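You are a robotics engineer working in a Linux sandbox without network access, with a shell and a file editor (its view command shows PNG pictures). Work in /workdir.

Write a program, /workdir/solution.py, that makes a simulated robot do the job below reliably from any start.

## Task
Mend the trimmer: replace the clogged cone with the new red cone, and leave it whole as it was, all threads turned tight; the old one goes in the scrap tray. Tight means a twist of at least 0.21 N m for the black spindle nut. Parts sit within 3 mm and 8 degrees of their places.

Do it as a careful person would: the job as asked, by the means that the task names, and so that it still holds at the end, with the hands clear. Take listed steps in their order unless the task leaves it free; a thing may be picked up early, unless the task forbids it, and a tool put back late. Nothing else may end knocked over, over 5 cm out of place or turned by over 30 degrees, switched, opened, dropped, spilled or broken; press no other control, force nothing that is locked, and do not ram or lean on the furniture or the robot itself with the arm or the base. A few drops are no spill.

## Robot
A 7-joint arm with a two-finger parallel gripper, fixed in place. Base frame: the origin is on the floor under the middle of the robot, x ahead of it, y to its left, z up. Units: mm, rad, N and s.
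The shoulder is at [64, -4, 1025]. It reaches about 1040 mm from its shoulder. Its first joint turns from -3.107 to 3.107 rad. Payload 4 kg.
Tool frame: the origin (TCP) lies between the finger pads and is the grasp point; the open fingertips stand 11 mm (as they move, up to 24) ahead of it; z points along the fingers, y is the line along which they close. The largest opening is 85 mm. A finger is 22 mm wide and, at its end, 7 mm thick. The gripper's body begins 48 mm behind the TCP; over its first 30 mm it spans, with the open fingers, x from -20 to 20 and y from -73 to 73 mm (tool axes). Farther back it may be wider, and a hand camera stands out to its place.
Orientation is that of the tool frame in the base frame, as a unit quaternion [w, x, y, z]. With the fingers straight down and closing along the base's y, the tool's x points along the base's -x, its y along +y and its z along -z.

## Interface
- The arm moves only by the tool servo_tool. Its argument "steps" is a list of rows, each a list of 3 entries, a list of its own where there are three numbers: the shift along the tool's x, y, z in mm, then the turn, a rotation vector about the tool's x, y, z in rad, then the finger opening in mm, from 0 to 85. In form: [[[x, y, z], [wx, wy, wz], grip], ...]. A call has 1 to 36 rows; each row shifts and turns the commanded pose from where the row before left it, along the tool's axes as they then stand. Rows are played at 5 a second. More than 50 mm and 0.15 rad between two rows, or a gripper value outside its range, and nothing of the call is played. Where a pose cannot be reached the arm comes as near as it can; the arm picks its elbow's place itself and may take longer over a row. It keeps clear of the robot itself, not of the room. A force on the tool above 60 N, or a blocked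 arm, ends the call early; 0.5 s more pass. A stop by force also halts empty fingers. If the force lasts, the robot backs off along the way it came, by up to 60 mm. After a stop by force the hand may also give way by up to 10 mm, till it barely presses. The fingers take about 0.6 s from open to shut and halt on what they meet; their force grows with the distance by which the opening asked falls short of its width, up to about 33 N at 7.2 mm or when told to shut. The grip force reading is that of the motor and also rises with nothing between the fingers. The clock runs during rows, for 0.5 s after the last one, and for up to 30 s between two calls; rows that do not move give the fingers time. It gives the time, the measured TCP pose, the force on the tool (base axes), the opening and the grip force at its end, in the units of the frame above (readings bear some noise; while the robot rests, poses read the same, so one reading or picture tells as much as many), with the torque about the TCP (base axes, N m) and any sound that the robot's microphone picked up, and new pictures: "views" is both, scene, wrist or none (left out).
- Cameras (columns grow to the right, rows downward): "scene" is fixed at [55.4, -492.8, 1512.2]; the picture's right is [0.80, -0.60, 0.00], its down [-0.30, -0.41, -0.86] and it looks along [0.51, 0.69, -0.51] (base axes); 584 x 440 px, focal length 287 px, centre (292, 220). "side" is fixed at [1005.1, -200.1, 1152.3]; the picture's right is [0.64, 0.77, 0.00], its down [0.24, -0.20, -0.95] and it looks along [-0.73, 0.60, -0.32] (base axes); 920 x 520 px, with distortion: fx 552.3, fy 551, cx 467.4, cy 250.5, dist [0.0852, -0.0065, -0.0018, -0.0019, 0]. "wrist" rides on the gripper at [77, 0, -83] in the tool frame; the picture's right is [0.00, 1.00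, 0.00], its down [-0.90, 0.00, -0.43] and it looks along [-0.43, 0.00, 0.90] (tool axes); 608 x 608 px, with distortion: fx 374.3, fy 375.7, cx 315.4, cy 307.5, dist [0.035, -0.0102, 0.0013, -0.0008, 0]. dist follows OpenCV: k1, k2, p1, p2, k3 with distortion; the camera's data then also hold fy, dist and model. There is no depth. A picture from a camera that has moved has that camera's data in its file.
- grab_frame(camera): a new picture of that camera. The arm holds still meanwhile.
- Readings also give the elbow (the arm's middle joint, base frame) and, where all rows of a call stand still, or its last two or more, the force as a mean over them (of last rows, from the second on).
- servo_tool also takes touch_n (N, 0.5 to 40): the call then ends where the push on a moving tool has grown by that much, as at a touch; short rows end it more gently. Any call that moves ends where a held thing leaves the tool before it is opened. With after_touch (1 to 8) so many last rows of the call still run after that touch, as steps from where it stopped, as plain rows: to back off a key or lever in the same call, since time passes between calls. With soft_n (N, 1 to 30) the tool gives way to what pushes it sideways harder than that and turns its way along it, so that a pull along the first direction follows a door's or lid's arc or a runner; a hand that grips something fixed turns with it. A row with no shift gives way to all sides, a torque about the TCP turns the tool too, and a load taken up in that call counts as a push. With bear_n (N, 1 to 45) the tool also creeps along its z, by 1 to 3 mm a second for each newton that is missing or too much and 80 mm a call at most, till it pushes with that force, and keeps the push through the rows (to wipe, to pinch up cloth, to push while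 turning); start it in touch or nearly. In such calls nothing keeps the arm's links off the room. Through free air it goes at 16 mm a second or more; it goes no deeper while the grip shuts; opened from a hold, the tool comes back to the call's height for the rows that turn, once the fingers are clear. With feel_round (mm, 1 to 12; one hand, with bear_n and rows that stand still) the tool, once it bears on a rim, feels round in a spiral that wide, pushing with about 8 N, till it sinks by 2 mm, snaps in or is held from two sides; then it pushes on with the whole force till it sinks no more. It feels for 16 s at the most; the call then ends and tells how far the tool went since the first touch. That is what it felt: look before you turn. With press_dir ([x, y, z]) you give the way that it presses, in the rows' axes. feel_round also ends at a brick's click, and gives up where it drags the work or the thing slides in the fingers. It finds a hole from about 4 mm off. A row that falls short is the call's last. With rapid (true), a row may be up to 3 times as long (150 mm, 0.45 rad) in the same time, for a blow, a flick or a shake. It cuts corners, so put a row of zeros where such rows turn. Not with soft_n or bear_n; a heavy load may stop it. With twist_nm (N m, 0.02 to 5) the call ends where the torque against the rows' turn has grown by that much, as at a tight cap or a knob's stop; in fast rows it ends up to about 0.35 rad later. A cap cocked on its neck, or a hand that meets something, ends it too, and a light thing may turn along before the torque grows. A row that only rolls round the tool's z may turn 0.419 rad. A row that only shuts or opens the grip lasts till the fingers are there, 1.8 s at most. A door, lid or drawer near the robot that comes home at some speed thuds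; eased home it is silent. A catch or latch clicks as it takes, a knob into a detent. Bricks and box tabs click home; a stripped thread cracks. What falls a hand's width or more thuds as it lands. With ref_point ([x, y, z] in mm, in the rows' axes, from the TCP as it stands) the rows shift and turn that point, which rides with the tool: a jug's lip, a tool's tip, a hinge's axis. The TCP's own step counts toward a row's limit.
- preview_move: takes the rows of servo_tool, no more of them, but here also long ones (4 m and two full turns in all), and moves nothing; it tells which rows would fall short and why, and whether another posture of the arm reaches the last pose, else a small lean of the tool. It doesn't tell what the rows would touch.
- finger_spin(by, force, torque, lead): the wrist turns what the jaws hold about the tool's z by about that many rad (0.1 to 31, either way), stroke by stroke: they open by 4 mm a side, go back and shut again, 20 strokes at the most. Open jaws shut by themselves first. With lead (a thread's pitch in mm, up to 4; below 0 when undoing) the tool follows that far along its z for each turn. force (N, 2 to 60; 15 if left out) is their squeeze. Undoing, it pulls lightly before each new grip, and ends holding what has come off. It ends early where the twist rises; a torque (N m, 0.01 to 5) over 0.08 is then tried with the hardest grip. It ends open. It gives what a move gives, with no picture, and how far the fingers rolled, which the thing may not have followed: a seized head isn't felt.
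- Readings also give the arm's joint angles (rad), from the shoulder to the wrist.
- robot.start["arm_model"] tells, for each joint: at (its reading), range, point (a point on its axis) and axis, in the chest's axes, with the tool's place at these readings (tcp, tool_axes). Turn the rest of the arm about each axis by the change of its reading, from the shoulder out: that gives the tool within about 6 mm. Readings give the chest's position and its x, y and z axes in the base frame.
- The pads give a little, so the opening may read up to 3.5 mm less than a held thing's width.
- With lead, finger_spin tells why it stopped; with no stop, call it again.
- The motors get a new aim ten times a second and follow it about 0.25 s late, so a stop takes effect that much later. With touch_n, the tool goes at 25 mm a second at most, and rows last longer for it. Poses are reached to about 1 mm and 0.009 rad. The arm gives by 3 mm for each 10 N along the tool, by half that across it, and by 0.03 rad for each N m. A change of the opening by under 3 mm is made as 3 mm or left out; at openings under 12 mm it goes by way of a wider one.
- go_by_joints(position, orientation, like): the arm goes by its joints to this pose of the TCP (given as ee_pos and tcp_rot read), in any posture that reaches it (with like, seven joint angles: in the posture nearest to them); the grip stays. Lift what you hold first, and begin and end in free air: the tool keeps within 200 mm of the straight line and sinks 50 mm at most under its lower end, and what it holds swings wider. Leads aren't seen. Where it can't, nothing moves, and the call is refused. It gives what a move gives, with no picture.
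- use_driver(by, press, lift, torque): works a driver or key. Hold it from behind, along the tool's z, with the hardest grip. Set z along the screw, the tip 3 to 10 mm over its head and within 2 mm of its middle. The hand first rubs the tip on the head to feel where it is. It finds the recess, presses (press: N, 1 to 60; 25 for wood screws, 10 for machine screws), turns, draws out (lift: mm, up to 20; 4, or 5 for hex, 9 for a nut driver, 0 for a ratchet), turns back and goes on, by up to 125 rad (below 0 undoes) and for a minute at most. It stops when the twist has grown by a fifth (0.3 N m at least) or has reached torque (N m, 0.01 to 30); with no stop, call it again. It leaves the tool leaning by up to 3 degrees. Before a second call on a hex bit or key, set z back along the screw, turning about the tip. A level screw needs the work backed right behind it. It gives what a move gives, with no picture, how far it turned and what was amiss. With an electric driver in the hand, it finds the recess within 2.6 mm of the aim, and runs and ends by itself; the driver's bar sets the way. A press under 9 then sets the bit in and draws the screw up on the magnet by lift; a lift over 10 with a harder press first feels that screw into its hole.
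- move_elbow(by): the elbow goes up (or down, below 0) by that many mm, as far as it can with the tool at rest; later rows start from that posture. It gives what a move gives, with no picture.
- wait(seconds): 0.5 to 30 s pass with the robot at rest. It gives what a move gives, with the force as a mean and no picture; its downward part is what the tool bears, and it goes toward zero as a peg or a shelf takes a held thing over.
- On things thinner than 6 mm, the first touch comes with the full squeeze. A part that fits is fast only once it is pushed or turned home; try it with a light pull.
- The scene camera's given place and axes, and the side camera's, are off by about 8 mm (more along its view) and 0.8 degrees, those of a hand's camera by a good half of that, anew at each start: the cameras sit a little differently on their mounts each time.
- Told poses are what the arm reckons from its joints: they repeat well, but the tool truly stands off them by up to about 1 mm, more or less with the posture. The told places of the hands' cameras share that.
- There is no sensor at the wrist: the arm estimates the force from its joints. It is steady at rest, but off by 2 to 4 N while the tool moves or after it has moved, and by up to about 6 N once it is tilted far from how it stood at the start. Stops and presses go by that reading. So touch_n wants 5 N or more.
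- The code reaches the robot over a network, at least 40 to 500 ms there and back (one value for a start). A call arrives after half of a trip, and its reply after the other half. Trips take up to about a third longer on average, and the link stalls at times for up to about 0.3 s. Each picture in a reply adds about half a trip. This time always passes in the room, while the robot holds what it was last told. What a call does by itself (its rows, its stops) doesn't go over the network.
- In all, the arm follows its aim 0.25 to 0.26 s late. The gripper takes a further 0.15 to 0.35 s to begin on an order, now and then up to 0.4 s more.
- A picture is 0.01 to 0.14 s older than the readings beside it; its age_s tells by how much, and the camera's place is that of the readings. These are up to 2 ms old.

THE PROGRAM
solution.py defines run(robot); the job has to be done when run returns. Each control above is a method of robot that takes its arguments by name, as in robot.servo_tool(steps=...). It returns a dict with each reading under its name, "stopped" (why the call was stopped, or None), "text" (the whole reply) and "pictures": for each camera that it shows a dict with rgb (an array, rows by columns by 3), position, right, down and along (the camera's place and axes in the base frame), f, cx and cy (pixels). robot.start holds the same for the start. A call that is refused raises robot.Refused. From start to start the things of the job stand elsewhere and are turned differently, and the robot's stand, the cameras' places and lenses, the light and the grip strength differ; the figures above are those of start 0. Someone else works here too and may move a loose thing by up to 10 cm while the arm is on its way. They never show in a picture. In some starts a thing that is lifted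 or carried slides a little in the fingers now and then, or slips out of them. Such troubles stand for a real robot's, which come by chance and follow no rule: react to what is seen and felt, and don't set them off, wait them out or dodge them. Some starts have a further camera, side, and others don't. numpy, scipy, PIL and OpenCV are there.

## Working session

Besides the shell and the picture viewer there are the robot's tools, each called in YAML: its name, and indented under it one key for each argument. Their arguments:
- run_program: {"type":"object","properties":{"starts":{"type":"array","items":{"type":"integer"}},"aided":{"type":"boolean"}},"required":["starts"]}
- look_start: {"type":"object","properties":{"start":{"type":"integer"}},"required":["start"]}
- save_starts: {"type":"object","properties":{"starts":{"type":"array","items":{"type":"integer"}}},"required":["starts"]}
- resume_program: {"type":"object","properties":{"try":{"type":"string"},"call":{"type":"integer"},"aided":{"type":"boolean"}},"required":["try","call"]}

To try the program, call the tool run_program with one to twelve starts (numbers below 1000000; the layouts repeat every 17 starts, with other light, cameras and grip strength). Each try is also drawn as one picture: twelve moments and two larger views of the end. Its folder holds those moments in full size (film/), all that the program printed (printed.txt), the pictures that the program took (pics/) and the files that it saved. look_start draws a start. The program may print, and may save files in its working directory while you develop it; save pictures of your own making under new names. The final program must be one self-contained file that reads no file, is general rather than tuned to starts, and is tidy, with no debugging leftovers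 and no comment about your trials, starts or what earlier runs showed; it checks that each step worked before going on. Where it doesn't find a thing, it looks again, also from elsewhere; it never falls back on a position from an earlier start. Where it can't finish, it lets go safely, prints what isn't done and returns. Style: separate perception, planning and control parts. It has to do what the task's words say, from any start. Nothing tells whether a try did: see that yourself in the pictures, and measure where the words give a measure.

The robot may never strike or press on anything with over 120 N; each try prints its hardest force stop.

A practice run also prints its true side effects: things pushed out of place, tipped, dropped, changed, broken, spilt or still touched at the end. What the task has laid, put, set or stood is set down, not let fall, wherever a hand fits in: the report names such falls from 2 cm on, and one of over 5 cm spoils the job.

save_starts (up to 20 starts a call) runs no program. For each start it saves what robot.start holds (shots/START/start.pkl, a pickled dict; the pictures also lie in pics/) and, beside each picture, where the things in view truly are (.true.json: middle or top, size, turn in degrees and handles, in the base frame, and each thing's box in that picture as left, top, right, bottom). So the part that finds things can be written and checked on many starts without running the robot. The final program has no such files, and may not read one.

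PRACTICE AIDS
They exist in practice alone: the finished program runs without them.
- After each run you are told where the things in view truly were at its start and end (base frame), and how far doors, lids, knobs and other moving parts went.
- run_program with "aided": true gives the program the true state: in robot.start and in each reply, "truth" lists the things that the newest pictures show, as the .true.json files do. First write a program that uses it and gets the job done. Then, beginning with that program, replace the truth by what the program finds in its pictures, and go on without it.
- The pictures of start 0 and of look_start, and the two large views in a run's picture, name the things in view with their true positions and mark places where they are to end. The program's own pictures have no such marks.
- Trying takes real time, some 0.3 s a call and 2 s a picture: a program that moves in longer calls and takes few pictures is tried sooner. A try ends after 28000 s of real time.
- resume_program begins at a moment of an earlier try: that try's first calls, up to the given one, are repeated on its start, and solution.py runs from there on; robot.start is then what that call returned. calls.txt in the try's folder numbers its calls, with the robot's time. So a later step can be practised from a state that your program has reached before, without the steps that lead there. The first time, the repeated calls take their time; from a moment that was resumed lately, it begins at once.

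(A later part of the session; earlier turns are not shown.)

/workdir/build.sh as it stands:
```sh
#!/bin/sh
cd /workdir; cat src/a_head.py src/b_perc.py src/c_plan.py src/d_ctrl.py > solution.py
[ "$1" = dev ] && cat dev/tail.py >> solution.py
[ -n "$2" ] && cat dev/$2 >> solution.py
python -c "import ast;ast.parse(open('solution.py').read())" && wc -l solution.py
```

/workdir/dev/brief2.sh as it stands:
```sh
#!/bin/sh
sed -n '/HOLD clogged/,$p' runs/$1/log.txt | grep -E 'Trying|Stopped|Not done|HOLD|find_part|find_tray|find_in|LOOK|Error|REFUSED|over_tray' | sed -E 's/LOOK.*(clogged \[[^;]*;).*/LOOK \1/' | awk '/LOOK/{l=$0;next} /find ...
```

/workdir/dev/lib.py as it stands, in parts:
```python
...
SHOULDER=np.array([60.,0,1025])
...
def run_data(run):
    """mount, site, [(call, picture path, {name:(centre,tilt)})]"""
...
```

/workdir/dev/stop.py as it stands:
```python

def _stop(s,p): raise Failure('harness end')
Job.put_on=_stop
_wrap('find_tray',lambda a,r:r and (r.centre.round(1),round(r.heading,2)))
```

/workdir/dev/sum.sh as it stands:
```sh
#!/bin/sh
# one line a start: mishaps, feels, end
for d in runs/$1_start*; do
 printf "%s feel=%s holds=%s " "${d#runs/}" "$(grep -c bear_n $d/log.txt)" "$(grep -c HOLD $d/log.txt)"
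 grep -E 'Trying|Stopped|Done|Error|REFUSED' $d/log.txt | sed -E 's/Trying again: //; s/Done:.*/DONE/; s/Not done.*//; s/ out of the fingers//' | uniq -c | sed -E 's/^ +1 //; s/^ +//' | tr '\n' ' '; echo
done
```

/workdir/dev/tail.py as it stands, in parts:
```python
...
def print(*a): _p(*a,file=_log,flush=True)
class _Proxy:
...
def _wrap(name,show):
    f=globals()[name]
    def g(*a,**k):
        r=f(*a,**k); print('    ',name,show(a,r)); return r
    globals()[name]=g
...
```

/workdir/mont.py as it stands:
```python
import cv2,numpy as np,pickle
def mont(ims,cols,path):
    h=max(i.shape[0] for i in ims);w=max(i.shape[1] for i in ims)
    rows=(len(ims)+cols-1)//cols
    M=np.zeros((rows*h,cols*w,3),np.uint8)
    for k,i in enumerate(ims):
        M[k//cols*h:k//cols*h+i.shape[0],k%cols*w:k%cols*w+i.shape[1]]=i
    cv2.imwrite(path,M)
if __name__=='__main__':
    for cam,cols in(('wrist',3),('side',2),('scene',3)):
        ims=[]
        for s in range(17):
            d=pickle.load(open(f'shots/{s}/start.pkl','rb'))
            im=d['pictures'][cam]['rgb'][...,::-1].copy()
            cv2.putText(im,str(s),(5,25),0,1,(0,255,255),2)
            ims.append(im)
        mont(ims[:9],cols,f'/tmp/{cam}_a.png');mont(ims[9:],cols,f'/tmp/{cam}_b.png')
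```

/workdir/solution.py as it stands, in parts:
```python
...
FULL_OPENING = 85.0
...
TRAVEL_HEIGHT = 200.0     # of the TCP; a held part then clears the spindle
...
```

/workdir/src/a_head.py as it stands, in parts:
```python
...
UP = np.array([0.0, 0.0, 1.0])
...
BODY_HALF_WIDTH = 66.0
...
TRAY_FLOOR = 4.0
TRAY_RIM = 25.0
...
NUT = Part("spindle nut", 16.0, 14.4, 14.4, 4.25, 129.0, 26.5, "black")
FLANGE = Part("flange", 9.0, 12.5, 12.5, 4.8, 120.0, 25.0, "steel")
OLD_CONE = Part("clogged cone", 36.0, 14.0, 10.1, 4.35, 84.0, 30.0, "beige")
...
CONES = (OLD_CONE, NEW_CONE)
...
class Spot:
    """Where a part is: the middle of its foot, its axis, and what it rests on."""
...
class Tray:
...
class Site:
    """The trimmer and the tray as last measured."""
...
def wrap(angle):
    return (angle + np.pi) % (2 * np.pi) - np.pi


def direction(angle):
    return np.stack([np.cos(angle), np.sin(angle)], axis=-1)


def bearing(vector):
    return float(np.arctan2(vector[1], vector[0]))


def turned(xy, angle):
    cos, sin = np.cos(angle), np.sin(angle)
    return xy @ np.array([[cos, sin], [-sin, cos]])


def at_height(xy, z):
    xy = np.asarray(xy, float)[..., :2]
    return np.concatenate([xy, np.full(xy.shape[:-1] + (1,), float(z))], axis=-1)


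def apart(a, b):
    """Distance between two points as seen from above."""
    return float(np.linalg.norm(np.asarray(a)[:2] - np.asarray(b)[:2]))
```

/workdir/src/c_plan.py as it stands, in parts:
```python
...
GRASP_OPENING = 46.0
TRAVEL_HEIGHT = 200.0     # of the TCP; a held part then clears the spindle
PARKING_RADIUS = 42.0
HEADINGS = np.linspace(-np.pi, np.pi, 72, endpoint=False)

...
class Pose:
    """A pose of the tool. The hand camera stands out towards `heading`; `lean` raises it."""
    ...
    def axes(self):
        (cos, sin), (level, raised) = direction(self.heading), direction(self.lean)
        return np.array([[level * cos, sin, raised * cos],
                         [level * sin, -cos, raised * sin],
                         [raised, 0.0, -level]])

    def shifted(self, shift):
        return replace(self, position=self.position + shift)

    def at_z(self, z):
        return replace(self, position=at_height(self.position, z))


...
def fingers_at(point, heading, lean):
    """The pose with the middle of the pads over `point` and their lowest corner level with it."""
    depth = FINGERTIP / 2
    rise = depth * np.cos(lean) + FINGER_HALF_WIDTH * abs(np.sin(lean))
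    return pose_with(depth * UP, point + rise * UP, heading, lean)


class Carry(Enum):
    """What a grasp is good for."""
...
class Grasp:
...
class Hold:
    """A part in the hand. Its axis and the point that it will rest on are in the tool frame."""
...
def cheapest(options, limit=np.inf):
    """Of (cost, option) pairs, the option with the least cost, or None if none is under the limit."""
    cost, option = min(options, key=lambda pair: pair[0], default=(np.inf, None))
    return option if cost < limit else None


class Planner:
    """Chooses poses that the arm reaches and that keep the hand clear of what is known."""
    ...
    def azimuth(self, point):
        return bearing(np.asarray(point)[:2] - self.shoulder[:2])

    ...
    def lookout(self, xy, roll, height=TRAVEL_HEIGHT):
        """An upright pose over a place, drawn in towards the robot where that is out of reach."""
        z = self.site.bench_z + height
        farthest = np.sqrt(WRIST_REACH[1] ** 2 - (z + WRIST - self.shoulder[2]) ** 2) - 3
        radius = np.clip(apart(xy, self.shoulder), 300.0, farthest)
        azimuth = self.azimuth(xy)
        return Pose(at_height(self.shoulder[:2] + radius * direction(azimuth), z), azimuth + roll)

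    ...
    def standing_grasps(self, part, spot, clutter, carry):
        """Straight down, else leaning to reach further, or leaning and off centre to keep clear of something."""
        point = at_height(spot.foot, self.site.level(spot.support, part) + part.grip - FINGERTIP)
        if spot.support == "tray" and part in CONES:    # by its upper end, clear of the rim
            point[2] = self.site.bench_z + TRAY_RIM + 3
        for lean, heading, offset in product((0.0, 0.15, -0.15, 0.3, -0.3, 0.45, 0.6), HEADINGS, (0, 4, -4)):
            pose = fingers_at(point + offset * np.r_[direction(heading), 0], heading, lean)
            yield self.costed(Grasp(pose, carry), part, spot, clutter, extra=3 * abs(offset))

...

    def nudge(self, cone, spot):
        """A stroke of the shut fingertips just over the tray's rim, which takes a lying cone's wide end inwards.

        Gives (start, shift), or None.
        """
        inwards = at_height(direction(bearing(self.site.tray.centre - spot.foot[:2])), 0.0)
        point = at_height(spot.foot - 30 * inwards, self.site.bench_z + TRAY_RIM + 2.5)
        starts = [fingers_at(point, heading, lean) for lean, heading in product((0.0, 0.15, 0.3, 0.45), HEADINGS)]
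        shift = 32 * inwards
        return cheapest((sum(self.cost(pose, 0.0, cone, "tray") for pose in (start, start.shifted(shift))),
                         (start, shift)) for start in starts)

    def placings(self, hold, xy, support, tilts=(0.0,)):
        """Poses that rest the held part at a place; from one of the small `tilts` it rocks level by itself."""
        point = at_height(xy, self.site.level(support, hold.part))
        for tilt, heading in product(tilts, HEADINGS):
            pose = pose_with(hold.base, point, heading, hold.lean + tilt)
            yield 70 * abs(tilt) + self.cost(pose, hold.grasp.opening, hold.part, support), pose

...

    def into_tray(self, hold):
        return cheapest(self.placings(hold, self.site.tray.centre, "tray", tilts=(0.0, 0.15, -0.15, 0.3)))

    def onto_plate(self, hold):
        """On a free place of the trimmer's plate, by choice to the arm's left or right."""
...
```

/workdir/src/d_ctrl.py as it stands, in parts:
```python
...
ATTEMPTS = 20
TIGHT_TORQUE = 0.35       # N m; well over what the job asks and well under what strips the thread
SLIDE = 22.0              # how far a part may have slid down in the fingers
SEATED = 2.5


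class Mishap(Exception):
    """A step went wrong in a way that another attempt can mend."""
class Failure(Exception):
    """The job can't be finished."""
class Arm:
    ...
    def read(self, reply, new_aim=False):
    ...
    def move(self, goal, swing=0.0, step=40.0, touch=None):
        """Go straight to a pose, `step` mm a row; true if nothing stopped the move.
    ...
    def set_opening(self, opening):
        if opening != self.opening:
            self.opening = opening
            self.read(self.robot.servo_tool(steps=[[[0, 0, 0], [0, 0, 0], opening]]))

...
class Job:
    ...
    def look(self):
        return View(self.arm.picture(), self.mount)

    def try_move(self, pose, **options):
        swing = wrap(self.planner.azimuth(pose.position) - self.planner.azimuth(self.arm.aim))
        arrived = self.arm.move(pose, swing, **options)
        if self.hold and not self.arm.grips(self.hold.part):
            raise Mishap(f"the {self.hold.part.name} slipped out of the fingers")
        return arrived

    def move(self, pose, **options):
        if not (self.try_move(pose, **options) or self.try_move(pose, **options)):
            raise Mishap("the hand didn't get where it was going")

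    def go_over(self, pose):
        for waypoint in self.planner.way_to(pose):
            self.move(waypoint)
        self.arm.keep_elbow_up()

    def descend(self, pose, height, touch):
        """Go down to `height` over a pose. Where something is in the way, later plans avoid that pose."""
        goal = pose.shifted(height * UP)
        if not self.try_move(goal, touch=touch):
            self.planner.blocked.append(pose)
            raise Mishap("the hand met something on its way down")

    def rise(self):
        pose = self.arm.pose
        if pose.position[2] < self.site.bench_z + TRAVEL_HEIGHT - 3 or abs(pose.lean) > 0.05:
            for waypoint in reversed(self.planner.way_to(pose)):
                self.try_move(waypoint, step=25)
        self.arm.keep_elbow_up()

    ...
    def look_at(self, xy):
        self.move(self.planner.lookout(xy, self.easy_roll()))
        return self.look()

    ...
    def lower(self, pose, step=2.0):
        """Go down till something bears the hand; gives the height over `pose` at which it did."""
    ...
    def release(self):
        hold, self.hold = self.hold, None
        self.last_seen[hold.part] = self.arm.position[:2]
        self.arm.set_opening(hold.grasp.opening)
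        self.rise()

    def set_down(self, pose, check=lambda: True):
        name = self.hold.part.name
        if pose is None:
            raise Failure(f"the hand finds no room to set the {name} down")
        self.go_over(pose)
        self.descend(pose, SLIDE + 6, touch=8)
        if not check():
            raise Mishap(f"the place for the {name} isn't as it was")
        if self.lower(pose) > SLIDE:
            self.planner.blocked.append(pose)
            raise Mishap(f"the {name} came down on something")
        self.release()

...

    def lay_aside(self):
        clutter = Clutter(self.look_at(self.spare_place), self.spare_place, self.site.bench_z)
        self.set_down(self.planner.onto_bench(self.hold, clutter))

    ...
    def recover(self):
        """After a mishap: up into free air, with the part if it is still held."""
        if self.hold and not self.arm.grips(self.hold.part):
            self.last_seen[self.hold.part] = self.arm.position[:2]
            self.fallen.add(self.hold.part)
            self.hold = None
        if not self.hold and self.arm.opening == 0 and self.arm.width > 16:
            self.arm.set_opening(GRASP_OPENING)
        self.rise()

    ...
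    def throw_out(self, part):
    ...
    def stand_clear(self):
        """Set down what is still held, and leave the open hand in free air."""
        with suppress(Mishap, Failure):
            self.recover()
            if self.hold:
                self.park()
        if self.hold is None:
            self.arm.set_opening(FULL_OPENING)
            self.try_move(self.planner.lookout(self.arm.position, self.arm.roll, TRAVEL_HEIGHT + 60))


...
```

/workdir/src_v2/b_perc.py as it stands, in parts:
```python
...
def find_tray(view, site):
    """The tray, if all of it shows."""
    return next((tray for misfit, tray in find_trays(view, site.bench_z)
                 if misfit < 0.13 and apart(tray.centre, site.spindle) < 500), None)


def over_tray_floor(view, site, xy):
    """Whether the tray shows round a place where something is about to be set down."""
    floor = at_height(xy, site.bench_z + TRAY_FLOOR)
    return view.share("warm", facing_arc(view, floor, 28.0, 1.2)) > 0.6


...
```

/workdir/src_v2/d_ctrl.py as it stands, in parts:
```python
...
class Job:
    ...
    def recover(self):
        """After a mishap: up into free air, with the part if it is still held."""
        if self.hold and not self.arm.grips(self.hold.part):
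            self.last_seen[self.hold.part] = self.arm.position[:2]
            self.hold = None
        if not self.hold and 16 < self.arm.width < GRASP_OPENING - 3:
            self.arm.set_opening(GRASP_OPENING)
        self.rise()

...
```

```bash
cd /workdir && grep calibrate runs/018_start91/log.txt | tail -1 && python - <<'E'
import sys; sys.path.insert(0,'/workdir/dev')
from lib import *
m,site,out=run_data('018_start91')
open('/workdir/dev/res91.py','w').write(f'''
_wrap('find_tray',lambda a,r:r and (r.centre.round(1),round(r.heading,2)))
def run(robot):
    robot=_Proxy(robot); robot.start=dict(robot.start); robot.start['arm_model']={{'point':[[60,0,0],[0,0,0]]}}
    job=Job(robot); job.mount=np.array({m.tolist()})
    s=job.site; s.spindle=np.array({site.spindle.tolist()}); s.bench_z={site.bench_z}; s.heading={site.heading}
    s.tray=Tray(np.array({site.tray.centre.tolist()}),{float(site.tray.heading)})
    job.planner.spots={{NUT:Spot(np.array([566.,-43,820]),UP,'plate'),FLANGE:Spot(np.array([567.,40,820]),UP,'plate')}}
    job.last_seen={{OLD_CONE:s.tray.centre}}; job.fallen.add(OLD_CONE); job.arm.opening=0.0
    try: job.throw_out(OLD_CONE); job.stand_clear()
    except Exception: print(traceback.format_exc())
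''')
E
./build.sh dev res91.py
```

```text
     calibrate ([-0.0007, 0.003, 0.0063, -0.7613, 7.5055, -7.4992], [566.4, -0.3], 884.9)
1398 solution.py
```

resume_program:
  try: "018_start91"
  call: 80
  aided: true

```text
start 91: the program ran to its end; ended at 428 s after 43 calls; force stops 0; side effects: at cone worn was dropped, not set down; picture: runs/021_start91/film.png
truly, at the start (base frame, mm): red cone middle [599.0, 115.0, 758.0], turned 85.0 degrees; steel flange middle [565.0, 0.0, 864.0], turned -90.0 degrees; black spindle nut middle [565.0, 0.0, 877.0], turned -90.0 degrees; clogged cone middle [565.0, 0.0, 842.0], turned -90.0 degrees; scrap tray top [550.0, -190.0, 744.0], turned -90.0 degrees; scrap tray middle [550.0, -190.0, 752.0], turned -90.0 degrees; arch trimmer middle [565.0, 0.0, 811.0], turned -90.0 degrees
truly, at the end (base frame, mm): red cone middle [599.0, 115.0, 758.0], turned 85.0 degrees; steel flange middle [567.0, 40.0, 824.0], turned 0.0 degrees; black spindle nut middle [566.0, -43.0, 828.0], turned 89.0 degrees; clogged cone middle [549.0, -183.0, 762.0], turned -146.0 degrees; scrap tray top [551.0, -183.0, 744.0], turned -89.0 degrees; scrap tray middle [551.0, -183.0, 752.0], turned -89.0 degrees; arch trimmer middle [565.0, 0.0, 811.0], turned -90.0 degrees; kitchen scale tare button middle [704.0, -325.0, 759.0], slid to -0.0 (shut 0.0, open 2.0); cast brush middle [710.0, -30.0, 748.0], turned -82.0 degrees; kitchen scale middle [790.0, -270.0, 749.0], turned -90.0 degrees; plaster mixing bowl middle [770.0, -475.0, 783.0], turned -90.0 degrees; dial middle [730.0, 160.0, 788.0], turned to 0.0 degrees (shut 0.0, open 355.0)
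truly, parts that move: kitchen scale tare button slides from 0 (shut) to 2 (open) mm: -0 at the start, -0 to -0 on the way, -0 at the end; dial turns from 0 (shut) to 355 (open) degrees: 0 at the start, 0 to 0 on the way, 0 at the end; bath time dial turns from 0 (shut) to 270 (open) degrees: 0 at the start, 0 to 0 on the way, 0 at the end; bath go key slides from 0 (shut) to 2 (open) mm: -0 at the start, -0 to -0 on the way, -0 at the end; top blue cabinet drawer slides from 0 (shut) to 315 (open) mm: 0 at the start, 0 to 0 on the way, 0 at the end; curing box door turns from 0 (shut) to 115 (open) degrees: 0 at the start, 0 to 0 on the way, 0 at the end; second blue cabinet drawer slides from 0 (shut) to 315 (open) mm: 0 at the start, 0 to 0 on the way, 0 at the end; plaster cupboard door turns from 0 (shut) to 108 (open) degrees: 0 at the start, 0 to 0 on the way, 0 at the end
```

```bash
cd /workdir && d=$(ls -dt runs/* | head -1); echo $d; grep -vE '^ *[0-9]+ (servo|move_)' $d/log.txt | cut -c1-170
```

```text
runs/021_start91
  3 LOOK spindle [566.0, -43.0, 828.0] t0; steel [567.0, 40.0, 824.0] t0; clogged [521.0, -180.0, 756.0] t96; red [599.0, 115.0, 758.0] t0;
     find_tray (array([ 552.1, -181.3]), np.float64(1.59))
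  5 LOOK spindle [566.0, -43.0, 828.0] t0; steel [567.0, 40.0, 824.0] t0; clogged [521.0, -180.0, 756.0] t96; red [599.0, 115.0, 758.0] t0;
     find_part ('clogged cone', ('tray', [524.0, -195.1, 757.9], [-0.08, 0.99, -0.11]))
  7 LOOK spindle [566.0, -43.0, 828.0] t0; steel [567.0, 40.0, 824.0] t0; clogged [521.0, -180.0, 756.0] t96; red [599.0, 115.0, 758.0] t0;
     find_part ('clogged cone', ('tray', [524.2, -195.4, 757.9], [-0.09, 0.99, -0.11]))
  9 LOOK spindle [566.0, -43.0, 828.0] t0; steel [567.0, 40.0, 824.0] t0; clogged [521.0, -180.0, 756.0] t96; red [599.0, 115.0, 758.0] t0;
     find_tray (array([ 551.5, -181.9]), np.float64(1.59))
 13 LOOK spindle [566.0, -43.0, 828.0] t0; clogged [521.0, -180.0, 756.0] t96; red [599.0, 115.0, 758.0] t0;
     find_in_place ('clogged cone', ('tray', [523.6, -197.6, 757.9], [-0.07, 0.99, -0.11]), [0.15])
     HOLD clogged cone LYING [-4.5  0.  27.2] 0.0 0.0 36.1
Trying again: the clogged cone slipped out of the fingers.
 19 LOOK spindle [566.0, -43.0, 828.0] t0; clogged [555.0, -217.0, 762.0] t0; red [599.0, 115.0, 758.0] t0;
     find_part ('clogged cone', ('tray', [556.4, -217.0, 743.9], ''))
 21 LOOK spindle [566.0, -43.0, 828.0] t0; clogged [555.0, -217.0, 762.0] t0; red [599.0, 115.0, 758.0] t0;
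     find_part ('clogged cone', ('tray', [556.3, -217.1, 743.9], ''))
 23 LOOK spindle [566.0, -43.0, 828.0] t0; clogged [555.0, -217.0, 762.0] t0; red [599.0, 115.0, 758.0] t0;
     find_tray (array([ 550.8, -184.1]), np.float64(1.58))
 27 LOOK spindle [566.0, -43.0, 828.0] t0; clogged [555.0, -217.0, 762.0] t0; red [599.0, 115.0, 758.0] t0;
     find_in_place ('clogged cone', ('tray', [556.2, -217.1, 743.9], ''), [0.97])
 29 LOOK spindle [566.0, -43.0, 828.0] t0; clogged [555.0, -217.0, 762.0] t0; red [599.0, 115.0, 758.0] t0;
     find_in_place ('clogged cone', ('tray', [556.4, -217.2, 743.9], ''), [0.85])
     HOLD clogged cone STANDING [ 0.  -0.  47.8] 0.0 0.0 22.1
 33 LOOK spindle [566.0, -43.0, 828.0] t0; clogged [550.0, -184.0, 910.0] t0; red [599.0, 115.0, 758.0] t0;
     find_tray (array([ 551.1, -182.7]), np.float64(1.58))
 36 LOOK spindle [566.0, -43.0, 828.0] t0; clogged [549.0, -183.0, 790.0] t0; red [599.0, 115.0, 758.0] t0;
     over_tray_floor True
 42 LOOK spindle [566.0, -43.0, 828.0] t0; clogged [549.0, -183.0, 762.0] t0; red [599.0, 115.0, 758.0] t0;
     find_part ('clogged cone', ('tray', [550.8, -183.3, 743.9], ''))
```

```bash
cd /workdir && for f in runs/01[2-8]*/log.txt; do awk '/over_tray_floor True/{p=1;next} p&&/w4[0-9]\./{print last; exit} p&&/servo/{last=$0}' $f; done | sed -E 's/.*t[0-9.]+ \[[^,]*, [^,]*, ([0-9.]+)\].* w([0-9.]+)\/.*/\1 \2/' | sort -n | tr '\n' ';'; echo; dev/brief2.sh 015_start70 | head -12
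```

```text
772.7 26.4;772.9 25.5;773.0 27.3;773.3 26.0;773.4 25.2;773.4 25.3;773.4 25.8;773.4 25.9;773.4 26.0;773.5 25.3;773.6 25.6;773.6 26.0;773.7 25.3;773.7 25.6;773.7 26.0;773.8 25.3;773.8 25.6;773.8 25.7;773.8 25.9;773.8 26.1;773.9 25.2;773.9 25.6;773.9 25.8;773.9 25.9;773.9 26.0;773.9 26.1;774.0 25.9;774.0 26.0;774.1 25.2;774.4 26.0;774.5 25.2;774.5 25.5;774.5 26.1;774.6 25.2;774.6 25.2;774.6 25.5;774.8 25.6;775.7 26.0;775.8 24.8;775.9 25.9;776.9 24.3;778.8 24.5;
 HOLD  STANDING [-0.2 0. 29.5] 0.0 0.0 25.7
Trying again: the  slipped out of the fingers.
 82 LOOK ('', None)
 84 LOOK ('', None)
 86 LOOK ('', ('bench', [381.0, 272.6, 775.2], [-0.0, -0.0, -1.0]))
 88 LOOK ('', ('bench', [381.2, 273.7, 775.2], [-0.0, -0.0, -1.0]))
 find_in_place ('', ('bench', [380.7, 273.3, 775.2], [-0.0, -0.0, -1.0]), [])
 find_in_place ('', ('bench', [380.6, 273.4, 775.2], [-0.0, -0.0, -1.0]), [])
 HOLD  STANDING [-0.1 -0. 29.4] 0.0 0.0 27.3
 over_tray_floor True
107 LOOK ('', ('tray', [628.3, 217.0, 779.2], [-0.0, -0.0, -1.0]))
109 LOOK ('red cone', ('bench', [452.5, 485.5, 739.2], ''))
```

```bash
cd /workdir && cp src/d_ctrl.py /tmp/d_nudge.py && cp src_v2/d_ctrl.py src/d_ctrl.py && python - <<'E'
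import re
def sub(p,a,b,n=1):
    s=open(p).read(); assert s.count(a)==n,(p,a,s.count(a)); open(p,'w').write(s.replace(a,b))
p='src/c_plan.py'
s=open(p).read(); i=s.index("    def nudge("); j=s.index("    def placings("); open(p,'w').write(s[:i]+s[j:])
sub(p,"""        if spot.support == "tray" and part in CONES:    # by its upper end, clear of the rim
            point[2] = self.site.bench_z + TRAY_RIM + 3
""","")
sub(p,"PARKING_RADIUS = 42.0\n","RIM_CROSSING = 38.0       # height of a held part's foot as it crosses the tray's rim\nPARKING_RADIUS = 42.0\n")
sub(p,"""    def into_tray(self, hold):
        return cheapest(self.placings(hold, self.site.tray.centre, "tray", tilts=(0.0, 0.15, -0.15, 0.3)))
""","""    def beside_tray(self):
        \"\"\"The place on the way to the tray where a held part is just clear of the trimmer.\"\"\"
        way = direction(bearing(self.site.tray.centre - self.site.spindle))
        return self.site.spindle + way * (BODY_HALF_WIDTH + 35) / np.abs(turned(way, -self.site.heading)).max()

    def tray_lookout(self):
        \"\"\"Beside the tray and side-on to it, where the fingers don't hide it.\"\"\"
        xy = self.beside_tray()
        side_on = bearing(self.site.tray.centre - xy) + np.pi / 2
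        return self.lookout(xy, wrap(2 * (side_on - self.azimuth(xy))) / 2)

    def into_tray(self, hold):
        \"\"\"Two poses: low beside the tray, and in it. The part is thus never high over the tray.\"\"\"
        centre = self.site.tray.centre
        shift = at_height(self.beside_tray() - centre, RIM_CROSSING - TRAY_FLOOR)
        options = []
        for cost, pose in self.placings(hold, centre, "tray", tilts=(0.0, 0.15, -0.15, 0.3)):
            beside = pose.shifted(shift)
            options.append((cost + self.cost(beside, hold.part.height, hold.part, "bench"), (beside, pose)))
        return cheapest(options)
""")
p='src/d_ctrl.py'
sub(p,"        if not self.hold and 16 < self.arm.width < GRASP_OPENING - 3:\n","        if not self.hold and self.arm.opening == 0 and self.arm.width > 16:\n")
s=open(p).read(); i=s.index("    def set_down("); j=s.index("    def lay_aside(")
open(p,'w').write(s[:i]+'''    def settle(self, pose):
        """Lower the held part from just over a pose, and let go once it rests."""
        if self.lower(pose) > SLIDE:
            self.planner.blocked.append(pose)
            raise Mishap(f"the {self.hold.part.name} came down on something")
        self.release()

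    def set_down(self, pose):
        if pose is None:
            raise Failure(f"the hand finds no room to set the {self.hold.part.name} down")
        self.go_over(pose)
        self.descend(pose, SLIDE + 6, touch=8)
        self.settle(pose)

    def park(self):
        self.set_down(self.planner.onto_plate(self.hold))

    def scrap(self):
        site, planner = self.site, self.planner
        self.move(planner.tray_lookout(), step=15)
        site.tray = find_tray(self.look(), site) or site.tray
        way = planner.into_tray(self.hold)
        if way is None:
            raise Failure("the hand can't get to the scrap tray")
        beside, pose = way
        self.go_over(beside)
        self.descend(beside, 0.0, touch=8)
        if not self.try_move(pose.at_z(beside.position[2]), touch=8):
            raise Mishap("the hand met something on its way over the tray")
        if not over_tray_floor(self.look(), site, site.tray.centre):
            self.rise()
            site.tray = find_tray(self.look_at(site.tray.centre), site) or site.tray
            raise Mishap("the scrap tray isn't where it was")
        self.settle(pose)

'''+s[j:])
E
cat > dev/t25.py <<'E'
from lib import *
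import pickle
for s in range(17):
    sp,hd,tr,home=pickle.load(open(f'/tmp/lay{s}.pkl','rb'))
    site=Site(sp,740.,hd,Tray(tr,hd)); pl=Planner(SHOULDER,site); out=[]
    up=Grasp(Pose(np.zeros(3),0.))
    for part in (NUT,FLANGE):
        p=pl.onto_plate(Hold(part,up,part.grip*UP,-UP)); pl.spots[part]=Spot(at_height(p.position,820),UP,'plate')
    for lean,carry,op in ((0,Carry.STANDING,46.),(0.3,Carry.STANDING,46.),(-0.3,Carry.STANDING,46.),(0,Carry.LYING,40.),(0.4,Carry.LYING,58.),(-0.4,Carry.LYING,48.),(0.8,Carry.LYING,48.)):
        gp=fingers_at(at_height(home,746 if carry is Carry.STANDING else 743),0,lean)
        h=Hold(OLD_CONE,Grasp(gp,carry,op),gp.axes.T@(at_height(home,740)-gp.position),gp.axes.T@UP)
        w=pl.into_tray(h)
        out.append(w and f"{w[1].lean-lean:.2f}/{wrap(w[1].heading-pl.azimuth(w[1].position)):.1f}/{pl.cost(w[0],36.,OLD_CONE,'bench'):.0f}")
    lo=pl.tray_lookout()
    print(s,round(apart(tr,SHOULDER)),round(wrap(lo.heading-pl.azimuth(lo.position)),1),round(apart(lo.position,tr)),*out)
E
cd dev; python t25.py
```

```text
0 610 0.2 89 0.00/-1.2/2 -0.15/-1.2/7 0.30/-1.2/3 0.00/-1.2/2 -0.15/-1.2/15 0.30/-1.2/6 -0.15/0.9/43
1 722 0.2 91 0.15/-0.9/14 -0.15/-0.8/9 0.15/2.4/14 0.15/-0.9/17 -0.15/-1.1/15 0.15/2.0/20 -0.15/1.0/44
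2 610 0.2 89 0.00/-1.2/2 -0.15/-1.2/7 0.30/-1.2/3 0.00/-1.2/2 -0.15/-1.2/15 0.30/-1.2/6 -0.15/0.9/43
3 657 0.4 89 0.00/-1.0/2 -0.15/-1.0/7 0.30/-1.0/3 0.00/-1.0/2 -0.15/-1.0/14 0.30/-1.0/5 -0.15/1.1/48
4 687 0.1 89 0.00/-1.3/2 -0.15/-1.3/7 0.30/-1.3/3 0.00/-1.3/2 -0.15/-1.3/15 0.30/-1.4/6 -0.15/0.8/39
5 588 0.3 89 0.00/-1.0/2 -0.15/-1.0/7 0.30/-1.1/3 0.00/-1.0/2 -0.15/-1.0/15 0.30/-1.0/5 -0.15/1.1/47
6 526 0.1 89 0.00/-1.2/2 -0.15/-1.2/8 0.30/-1.2/3 0.00/-1.2/2 -0.15/-1.2/16 0.30/-1.2/6 -0.15/0.9/40
7 529 0.0 89 0.00/-1.3/2 -0.15/-1.3/8 0.30/-1.3/3 0.00/-1.3/2 -0.15/-1.3/16 0.30/-1.3/6 -0.15/0.8/36
8 657 0.2 89 0.00/-1.2/2 -0.15/-1.2/7 0.30/-1.2/3 0.00/-1.2/2 -0.15/-1.2/15 0.30/-1.2/6 -0.15/0.9/43
9 620 0.1 89 0.00/-1.3/2 -0.15/-1.3/8 0.30/-1.3/3 0.00/-1.3/2 -0.15/-1.3/15 0.30/-1.3/6 -0.15/0.8/39
10 676 0.2 89 0.00/-1.1/2 -0.15/-1.1/7 0.30/-1.1/3 0.00/-1.1/2 -0.15/-1.1/15 0.30/-1.1/6 -0.15/1.0/45
11 700 0.3 89 0.15/-1.0/12 -0.15/-1.0/7 0.15/2.1/17 0.15/-1.1/14 -0.15/-1.1/14 0.30/2.5/11 -0.15/1.0/47
12 657 0.2 89 0.00/-1.2/2 -0.15/-1.2/7 0.30/-1.2/3 0.00/-1.2/2 -0.15/-1.2/15 0.30/-1.2/6 -0.15/0.9/43
13 657 0.2 89 0.00/-1.2/2 -0.15/-1.2/7 0.30/-1.2/3 0.00/-1.2/2 -0.15/-1.2/15 0.30/-1.2/6 -0.15/0.9/43
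14 687 0.1 89 0.00/-1.3/2 -0.15/-1.3/8 0.30/-1.3/3 0.00/-1.3/2 -0.15/-1.3/16 0.30/-1.5/6 -0.15/0.8/39
15 592 0.1 89 0.00/-1.2/2 -0.15/-1.2/8 0.30/-1.2/3 0.00/-1.2/2 -0.15/-1.2/16 0.30/-1.2/6 -0.15/0.9/40
16 687 0.1 89 0.00/-1.3/2 -0.15/-1.3/8 0.30/-1.3/3 0.00/-1.3/2 -0.15/-1.3/16 0.30/-1.5/6 -0.15/0.8/39
```

```bash
cd /workdir && ./build.sh dev stop.py
```

```text
1377 solution.py
```

run_program:
  starts: [96,103,95,92]
  aided: true

```text
start 96: the program ran to its end; ended at 379 s after 94 calls; force stops 0; side effects: none; picture: runs/022_start96/film.png
truly, at the start (base frame, mm): red cone middle [483.0, 516.0, 758.0], turned 61.0 degrees; steel flange middle [612.0, 329.0, 864.0], turned -45.0 degrees; black spindle nut middle [612.0, 329.0, 877.0], turned -45.0 degrees; clogged cone middle [612.0, 329.0, 842.0], turned -45.0 degrees; scrap tray top [735.0, 184.0, 744.0], turned -45.0 degrees; arch trimmer middle [612.0, 329.0, 811.0], turned -45.0 degrees
truly, at the end (base frame, mm): red cone middle [483.0, 516.0, 758.0], turned 61.0 degrees; steel flange middle [589.0, 366.0, 824.0], turned 45.0 degrees; black spindle nut middle [632.0, 291.0, 828.0], turned 135.0 degrees; clogged cone middle [735.0, 181.0, 762.0], turned 161.0 degrees; scrap tray top [735.0, 184.0, 744.0], turned -45.0 degrees; scrap tray middle [735.0, 184.0, 752.0], turned -45.0 degrees; arch trimmer middle [612.0, 329.0, 811.0], turned -45.0 degrees; kitchen scale tare button middle [940.0, 197.0, 759.0], slid to -0.0 (shut 0.0, open 2.0); cast brush middle [735.0, 410.0, 748.0], turned -37.0 degrees; kitchen scale middle [962.0, 297.0, 749.0], turned -45.0 degrees; dial middle [615.0, 559.0, 788.0], turned to 0.0 degrees (shut 0.0, open 355.0); plaster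 mixing bowl middle [1092.0, 138.0, 783.0], turned -45.0 degrees
truly, parts that move: kitchen scale tare button slides from 0 (shut) to 2 (open) mm: -0 at the start, -0 to -0 on the way, -0 at the end; dial turns from 0 (shut) to 355 (open) degrees: 0 at the start, 0 to 0 on the way, 0 at the end; bath time dial turns from 0 (shut) to 270 (open) degrees: 0 at the start, 0 to 0 on the way, 0 at the end; curing time dial turns from 0 (shut) to 270 (open) degrees: 0 at the start, 0 to 0 on the way, 0 at the end; bath go key slides from 0 (shut) to 2 (open) mm: -0 at the start, -0 to -0 on the way, -0 at the end; top blue cabinet drawer slides from 0 (shut) to 315 (open) mm: 0 at the start, 0 to 0 on the way, 0 at the end; start key slides from 0 (shut) to 2 (open) mm: -0 at the start, -0 to -0 on the way, -0 at the end; curing box door turns from 0 (shut) to 115 (open) degrees: 0 at the start, 0 to 0 on the way, 0 at the end

start 103: the program ran to its end; ended at 372 s after 92 calls; force stops 0; side effects: none; picture: runs/022_start103/film.png
truly, at the start (base frame, mm): red cone middle [394.0, 518.0, 758.0], turned 156.0 degrees; steel flange middle [611.0, 400.0, 864.0], turned -45.0 degrees; black spindle nut middle [611.0, 400.0, 877.0], turned -45.0 degrees; clogged cone middle [611.0, 400.0, 842.0], turned -45.0 degrees; scrap tray top [735.0, 255.0, 744.0], turned -45.0 degrees
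truly, at the end (base frame, mm): red cone middle [394.0, 518.0, 758.0], turned 156.0 degrees; steel flange middle [586.0, 435.0, 824.0], turned 47.0 degrees; black spindle nut middle [636.0, 367.0, 828.0], turned 140.0 degrees; clogged cone middle [736.0, 256.0, 762.0], turned -31.0 degrees; scrap tray top [735.0, 255.0, 744.0], turned -45.0 degrees; scrap tray middle [735.0, 255.0, 752.0], turned -45.0 degrees; arch trimmer middle [611.0, 400.0, 811.0], turned -45.0 degrees; kitchen scale tare button middle [940.0, 268.0, 759.0], slid to -0.0 (shut 0.0, open 2.0); cast brush middle [735.0, 481.0, 748.0], turned -37.0 degrees; kitchen scale middle [962.0, 368.0, 749.0], turned -45.0 degrees; dial middle [615.0, 630.0, 788.0], turned to 0.0 degrees (shut 0.0, open 355.0)
truly, parts that move: kitchen scale tare button slides from 0 (shut) to 2 (open) mm: -0 at the start, -0 to -0 on the way, -0 at the end; dial turns from 0 (shut) to 355 (open) degrees: 0 at the start, 0 to 0 on the way, 0 at the end; bath time dial turns from 0 (shut) to 270 (open) degrees: 0 at the start, 0 to 0 on the way, 0 at the end; bath go key slides from 0 (shut) to 2 (open) mm: -0 at the start, -0 to -0 on the way, -0 at the end; curing time dial turns from 0 (shut) to 270 (open) degrees: 0 at the start, 0 to 0 on the way, 0 at the end; top blue cabinet drawer slides from 0 (shut) to 315 (open) mm: 0 at the start, 0 to 0 on the way, 0 at the end; start key slides from 0 (shut) to 2 (open) mm: -0 at the start, -0 to -0 on the way, -0 at the end; curing box door turns from 0 (shut) to 115 (open) degrees: 0 at the start, 0 to 0 on the way, 0 at the end

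start 95: the program ran to its end; ended at 387 s after 100 calls; force stops 0; side effects: none; picture: runs/022_start95/film.png
truly, at the start (base frame, mm): red cone middle [502.0, 435.0, 758.0], turned -179.0 degrees; steel flange middle [576.0, 364.0, 864.0], turned -45.0 degrees; black spindle nut middle [576.0, 364.0, 877.0], turned -45.0 degrees; clogged cone middle [576.0, 364.0, 842.0], turned -45.0 degrees; scrap tray top [700.0, 219.0, 744.0], turned -45.0 degrees; arch trimmer middle [576.0, 364.0, 811.0], turned -45.0 degrees
truly, at the end (base frame, mm): red cone middle [502.0, 435.0, 758.0], turned -179.0 degrees; steel flange middle [552.0, 399.0, 824.0], turned 46.0 degrees; black spindle nut middle [601.0, 331.0, 828.0], turned 140.0 degrees; clogged cone middle [700.0, 219.0, 762.0], turned -45.0 degrees; scrap tray top [700.0, 219.0, 744.0], turned -45.0 degrees; scrap tray middle [700.0, 219.0, 752.0], turned -45.0 degrees; arch trimmer middle [576.0, 364.0, 811.0], turned -45.0 degrees; kitchen scale tare button middle [904.0, 233.0, 759.0], slid to -0.0 (shut 0.0, open 2.0); cast brush middle [700.0, 446.0, 748.0], turned -37.0 degrees; kitchen scale middle [926.0, 333.0, 749.0], turned -45.0 degrees; plaster mixing bowl middle [1057.0, 174.0, 783.0], turned -45.0 degrees; dial middle [580.0, 594.0, 788.0], turned to 0.0 degrees (shut 0.0, open 355.0)
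truly, parts that move: kitchen scale tare button slides from 0 (shut) to 2 (open) mm: -0 at the start, -0 to -0 on the way, -0 at the end; dial turns from 0 (shut) to 355 (open) degrees: 0 at the start, 0 to 0 on the way, 0 at the end; bath time dial turns from 0 (shut) to 270 (open) degrees: 0 at the start, 0 to 0 on the way, 0 at the end; bath go key slides from 0 (shut) to 2 (open) mm: -0 at the start, -0 to -0 on the way, -0 at the end; curing time dial turns from 0 (shut) to 270 (open) degrees: 0 at the start, 0 to 0 on the way, 0 at the end; top blue cabinet drawer slides from 0 (shut) to 315 (open) mm: 0 at the start, 0 to 0 on the way, 0 at the end; start key slides from 0 (shut) to 2 (open) mm: -0 at the start, -0 to -0 on the way, -0 at the end; curing box door turns from 0 (shut) to 115 (open) degrees: 0 at the start, 0 to 0 on the way, 0 at the end

start 92: the program ran to its end; ended at 406 s after 97 calls; force stops 0; side effects: none; picture: runs/022_start92/film.png
truly, at the start (base frame, mm): red cone middle [303.0, 335.0, 758.0], turned 160.0 degrees; steel flange middle [399.0, 400.0, 864.0], turned -45.0 degrees; black spindle nut middle [399.0, 400.0, 877.0], turned -45.0 degrees; clogged cone middle [399.0, 400.0, 842.0], turned -45.0 degrees; scrap tray top [523.0, 255.0, 744.0], turned -45.0 degrees
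truly, at the end (base frame, mm): red cone middle [303.0, 335.0, 758.0], turned 160.0 degrees; steel flange middle [367.0, 428.0, 824.0], turned 45.0 degrees; black spindle nut middle [431.0, 373.0, 828.0], turned 126.0 degrees; clogged cone middle [523.0, 254.0, 762.0], turned -60.0 degrees; scrap tray top [523.0, 255.0, 744.0], turned -45.0 degrees; scrap tray middle [523.0, 255.0, 752.0], turned -45.0 degrees; arch trimmer middle [399.0, 400.0, 811.0], turned -45.0 degrees; kitchen scale tare button middle [728.0, 268.0, 759.0], slid to -0.0 (shut 0.0, open 2.0); cast brush middle [523.0, 481.0, 748.0], turned -37.0 degrees; kitchen scale middle [749.0, 368.0, 749.0], turned -45.0 degrees; plaster mixing bowl middle [880.0, 209.0, 783.0], turned -45.0 degrees; dial middle [403.0, 629.0, 788.0], turned to 0.0 degrees (shut 0.0, open 355.0)
truly, parts that move: kitchen scale tare button slides from 0 (shut) to 2 (open) mm: -0 at the start, -0 to -0 on the way, -0 at the end; dial turns from 0 (shut) to 355 (open) degrees: 0 at the start, 0 to 0 on the way, 0 at the end; bath time dial turns from 0 (shut) to 270 (open) degrees: 0 at the start, 0 to 0 on the way, 0 at the end; curing time dial turns from 0 (shut) to 270 (open) degrees: 0 at the start, 0 to 0 on the way, 0 at the end; bath go key slides from 0 (shut) to 2 (open) mm: -0 at the start, -0 to -0 on the way, -0 at the end; top blue cabinet drawer slides from 0 (shut) to 315 (open) mm: 0 at the start, 0 to 0 on the way, 0 at the end; start key slides from 0 (shut) to 2 (open) mm: -0 at the start, -0 to -0 on the way, -0 at the end; second blue cabinet drawer slides from 0 (shut) to 315 (open) mm: 0 at the start, 0 to 0 on the way, 0 at the end
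```

```bash
cd /workdir && dev/sum.sh 022; for s in 96 103 95 92; do dev/brief2.sh 022_start$s; done; sed -n '/HOLD clogged/,$p' runs/022_start103/log.txt | grep -v LOOK | cut -c1-170
```

```text
022_start103 feel=0 holds=3 Stopped: harness end.  
022_start92 feel=0 holds=3 Stopped: harness end.  
022_start95 feel=0 holds=4 the clogged cone slipped. Stopped: harness end.  
022_start96 feel=0 holds=3 Stopped: harness end.  
 HOLD  STANDING [-0. 0. 29.5] 0.0 0.0 26.0
 find_tray (([734.5, 181. ]), (2.36))
 over_tray_floor True
 93 LOOK clogged [735.0, 181.0, 762.0] t0; ('', ('tray', [734.3, 179.9, 743.7], ''))
Stopped: harness end. Not done: put on the red cone; put on the flange; screw the nut on tight.
 HOLD  STANDING [ 0.1 -0. 29.3] 0.0 0.0 26.0
 find_tray (([735.4, 255.3]), (2.36))
 over_tray_floor True
 91 LOOK clogged [736.0, 256.0, 762.0] t0; ('', ('tray', [736.0, 257.5, 743.5], ''))
Stopped: harness end. Not done: put on the red cone; put on the flange; screw the nut on tight.
 HOLD  STANDING [ 1. -0. 29.5] 0.0 0.0 26.1
Trying again: the  slipped out of the fingers.
 82 LOOK clogged [577.0, 364.0, 842.0] t0; ('', ('spindle', [575.6, 366.3, 822.6], ''))
 HOLD  STANDING [-0.2 -0. 29.1] 0.0 0.0 26.4
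 find_tray (([699.3, 220.4]), (2.36))
 over_tray_floor True
 99 LOOK clogged [700.0, 219.0, 762.0] t0; ('', ('tray', [699.5, 221.2, 742.6], ''))
Stopped: harness end. Not done: put on the red cone; put on the flange; screw the nut on tight.
 HOLD  STANDING [ 1.1 0. 29.2] 0.0 0.0 25.2
 find_tray (([524.4, 255.2]), (2.35))
 over_tray_floor True
 96 LOOK clogged [523.0, 254.0, 762.0] t0; ('', ('tray', [524.0, 254.4, 744.2], ''))
Stopped: harness end. Not done: put on the red cone; put on the flange; screw the nut on tight.
     HOLD clogged cone STANDING [ 0.1 -0.  29.3] 0.0 0.0 26.0
 75 servo 4 t338.2 [612.2, 401.3, 939.5] F[0.3, 0.2, 0.9] w26.0/41.6 q[0.1, 0.4, -0.1, 1.6, -1.4] e1230 
 76 servo 11 t341.0 [670.7, 320.6, 939.6] F[0.5, 1.5, 0.6] w26.0/41.9 q[-0.1, 0.3, 0.0, 1.7, 0.2] e1210 
     find_tray (array([735.4, 255.3]), np.float64(2.36))
 78 servo 9 t344.2 [669.0, 324.4, 939.8] F[0.4, 1.4, -0.2] w26.0/41.5 q[0.1, 0.3, -0.1, 1.7, -1.0] e1213 
 79 servo 2 t345.3 [673.3, 325.5, 939.8] F[0.2, 0.4, -1.1] w26.0/41.8 q[0.1, 0.6, 0.0, 1.5, -1.0] e1247 
 80 servo 4{'touch_n': 8} t351.2 [673.5, 326.0, 805.8] F[0.6, 0.6, 0.4] w26.0/41.2 q[0.1, 0.8, 0.0, 1.2, -1.1] e1216 
 81 servo 3{'touch_n': 8} t355.4 [731.4, 257.7, 806.2] F[1.3, -0.3, -0.1] w26.0/42.1 q[0.1, 0.7, 0.0, 1.2, -0.9] e1191 
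     over_tray_floor True
 83 servo 22{'touch_n': 6} t359.6 [731.7, 257.4, 775.5] F[1.4, 0.6, 3.6] w26.0/41.4 q[0.1, 0.7, 0.0, 1.2, -0.9] e1178 stopped in row 17: the force on the tool changed by 
 84 servo 1 t360.4 [731.8, 258.4, 778.7] F[2.3, 0.6, 1.9] w26.0/41.7 q[0.1, 0.7, 0.0, 1.2, -0.9] e1179 
 85 servo 9{'touch_n': 6} t362.4 [732.4, 258.0, 773.7] F[2.1, -0.6, 2.7] w26.0/41.6 q[0.1, 0.7, 0.0, 1.2, -0.9] e1179 stopped in row 7: the force on the tool changed by a
 86 servo 1 t363.6 [732.3, 258.1, 773.6] F[1.9, -0.4, 2.2] w45.6/0.0 q[0.1, 0.7, 0.0, 1.2, -0.9] e1179 
 87 servo 7 t365.7 [732.0, 257.2, 939.3] F[1.2, 0.2, -0.1] w45.6/0.0 q[0.1, 0.3, 0.0, 1.6, -0.9] e1206 
 88 servo 2 t366.9 [703.5, 246.9, 940.4] F[1.3, -0.7, 0.6] w45.6/0.2 q[0.1, 0.3, -0.1, 1.7, -0.9] e1210 
 89 servo 1 t368.3 [703.4, 247.0, 940.2] F[1.3, -0.9, 0.7] w85.2/0.1 q[0.1, 0.3, -0.1, 1.7, -0.9] e1210 
 90 servo 1 t369.1 [703.5, 246.9, 939.0] F[1.0, -1.4, 0.2] w85.2/0.0 q[0.1, 0.3, -0.1, 1.7, -0.9] e1210 
     find_part ('clogged cone', ('tray', [736.0, 257.5, 743.5], ''))
Stopped: harness end. Not done: put on the red cone; put on the flange; screw the nut on tight.
 92 servo 2 t371.8 [683.6, 239.3, 998.7] F[-0.1, 1.2, 0.0] w85.2/0.0 q[0.1, 0.3, -0.1, 1.8, -0.9] e1240 
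```

```bash
cd /workdir && python - <<'E'
def sub(p,a,b,n=1):
    s=open(p).read(); assert s.count(a)==n,(p,a,s.count(a)); open(p,'w').write(s.replace(a,b))
p='src/d_ctrl.py'
sub(p,"# N m; well over what the job asks and well under what strips the thread","# N m; leaves a margin over the 0.21 that the job asks")
sub(p,"SEATED = 2.5\n","SEATED = 2.5              # how near its seat a part counts as on it\n")
sub(p,"""        with suppress(Mishap, Failure):
            self.recover()
            if self.hold:
                self.park()
        if self.hold is None:
            self.arm.set_opening(FULL_OPENING)
            self.try_move(self.planner.lookout(self.arm.position, self.arm.roll, TRAVEL_HEIGHT + 60))
""","""        for put_down in (self.park, self.park, self.lay_aside, self.lay_aside):
            with suppress(Mishap, Failure):
                self.recover()
                if self.hold:
                    put_down()
            if self.hold is None:
                self.arm.set_opening(FULL_OPENING)
                self.try_move(self.planner.lookout(self.arm.position, self.arm.roll, TRAVEL_HEIGHT + 60))
                return
        print(f"The {self.hold.part.name} is still in the hand: there was no safe place to let it go.")
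""")
E
./build.sh; awk 'length>120{print FILENAME": "FNR": "length}' solution.py; python - <<'E'
import ast,re,collections
src=open('/workdir/solution.py').read(); t=ast.parse(src)
names=[]
for n in ast.walk(t):
    if isinstance(n,(ast.FunctionDef,ast.ClassDef)): names.append(n.name)
    elif isinstance(n,(ast.Import,ast.ImportFrom)): names+=[a.asname or a.name for a in n.names]
    elif isinstance(n,ast.Name) and isinstance(n.ctx,ast.Store): names.append(n.id)
    elif isinstance(n,ast.Attribute) and isinstance(n.ctx,ast.Store): names.append(n.attr)
    elif isinstance(n,ast.arg): names.append(n.arg)
print([n for n in set(names) if len(re.findall(r'\b'+n+r'\b',src))<2])
for f in ast.walk(t):
    if isinstance(f,ast.FunctionDef):
        st={n.id for n in ast.walk(f) if isinstance(n,ast.Name) and isinstance(n.ctx,ast.Store)}|{a.arg for a in f.args.args}
        ld={n.id for n in ast.walk(f) if isinstance(n,ast.Name) and isinstance(n.ctx,ast.Load)}
        u=st-ld-{'_','self'}
        if u: print(f.name,u)
E
grep -nE 'open\(|pickle|truth|start [0-9]' solution.py; sed -n '/def onto_bench/,/return cheapest/p' solution.py
```

```text
1332 solution.py
['run']
    def onto_bench(self, hold, clutter):
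        """Where to lay a cone down, and turned which way, so that it is easy to stand up."""
        cone, bench_z = hold.part, self.site.bench_z
        points = [point for point in level_grid(clutter.place, bench_z, 5, 20.0).reshape(-1, 3)
                  if apart(point, self.site.spindle) > 130 and apart(self.lookout(point, 0.0).position, point) < 1]
        tilts = TIPPING_TILTS if hold.grasp.carry is Carry.TIPPING else (0.0,)
        options = []
        for point, heading, tilt in product(sorted(points, key=clutter.crowding)[:8], HEADINGS[::3], tilts):
            pose = pose_with(hold.base, point, heading, hold.lean + tilt)
            spot = lying_spot(cone, self.site, "bench", (*point[:2], bearing(pose.axes @ hold.axis)))
            next_cost = min(cost for cost, _ in self.righting_grasps(cone, spot, clutter))
            options.append((next_cost + 20 * clutter.crowding(point)
                            + self.cost(pose, hold.grasp.opening, cone, "bench", clutter), pose))
        return cheapest(options)
```

```bash
cd /workdir && ./build.sh && wc -l solution.py && python3 -c "import ast;ast.parse(open('solution.py').read())" && ls runs | tail -5
```

```text
1332 solution.py
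1332 solution.py
021_start91
022_start103
022_start92
022_start95
022_start96
```

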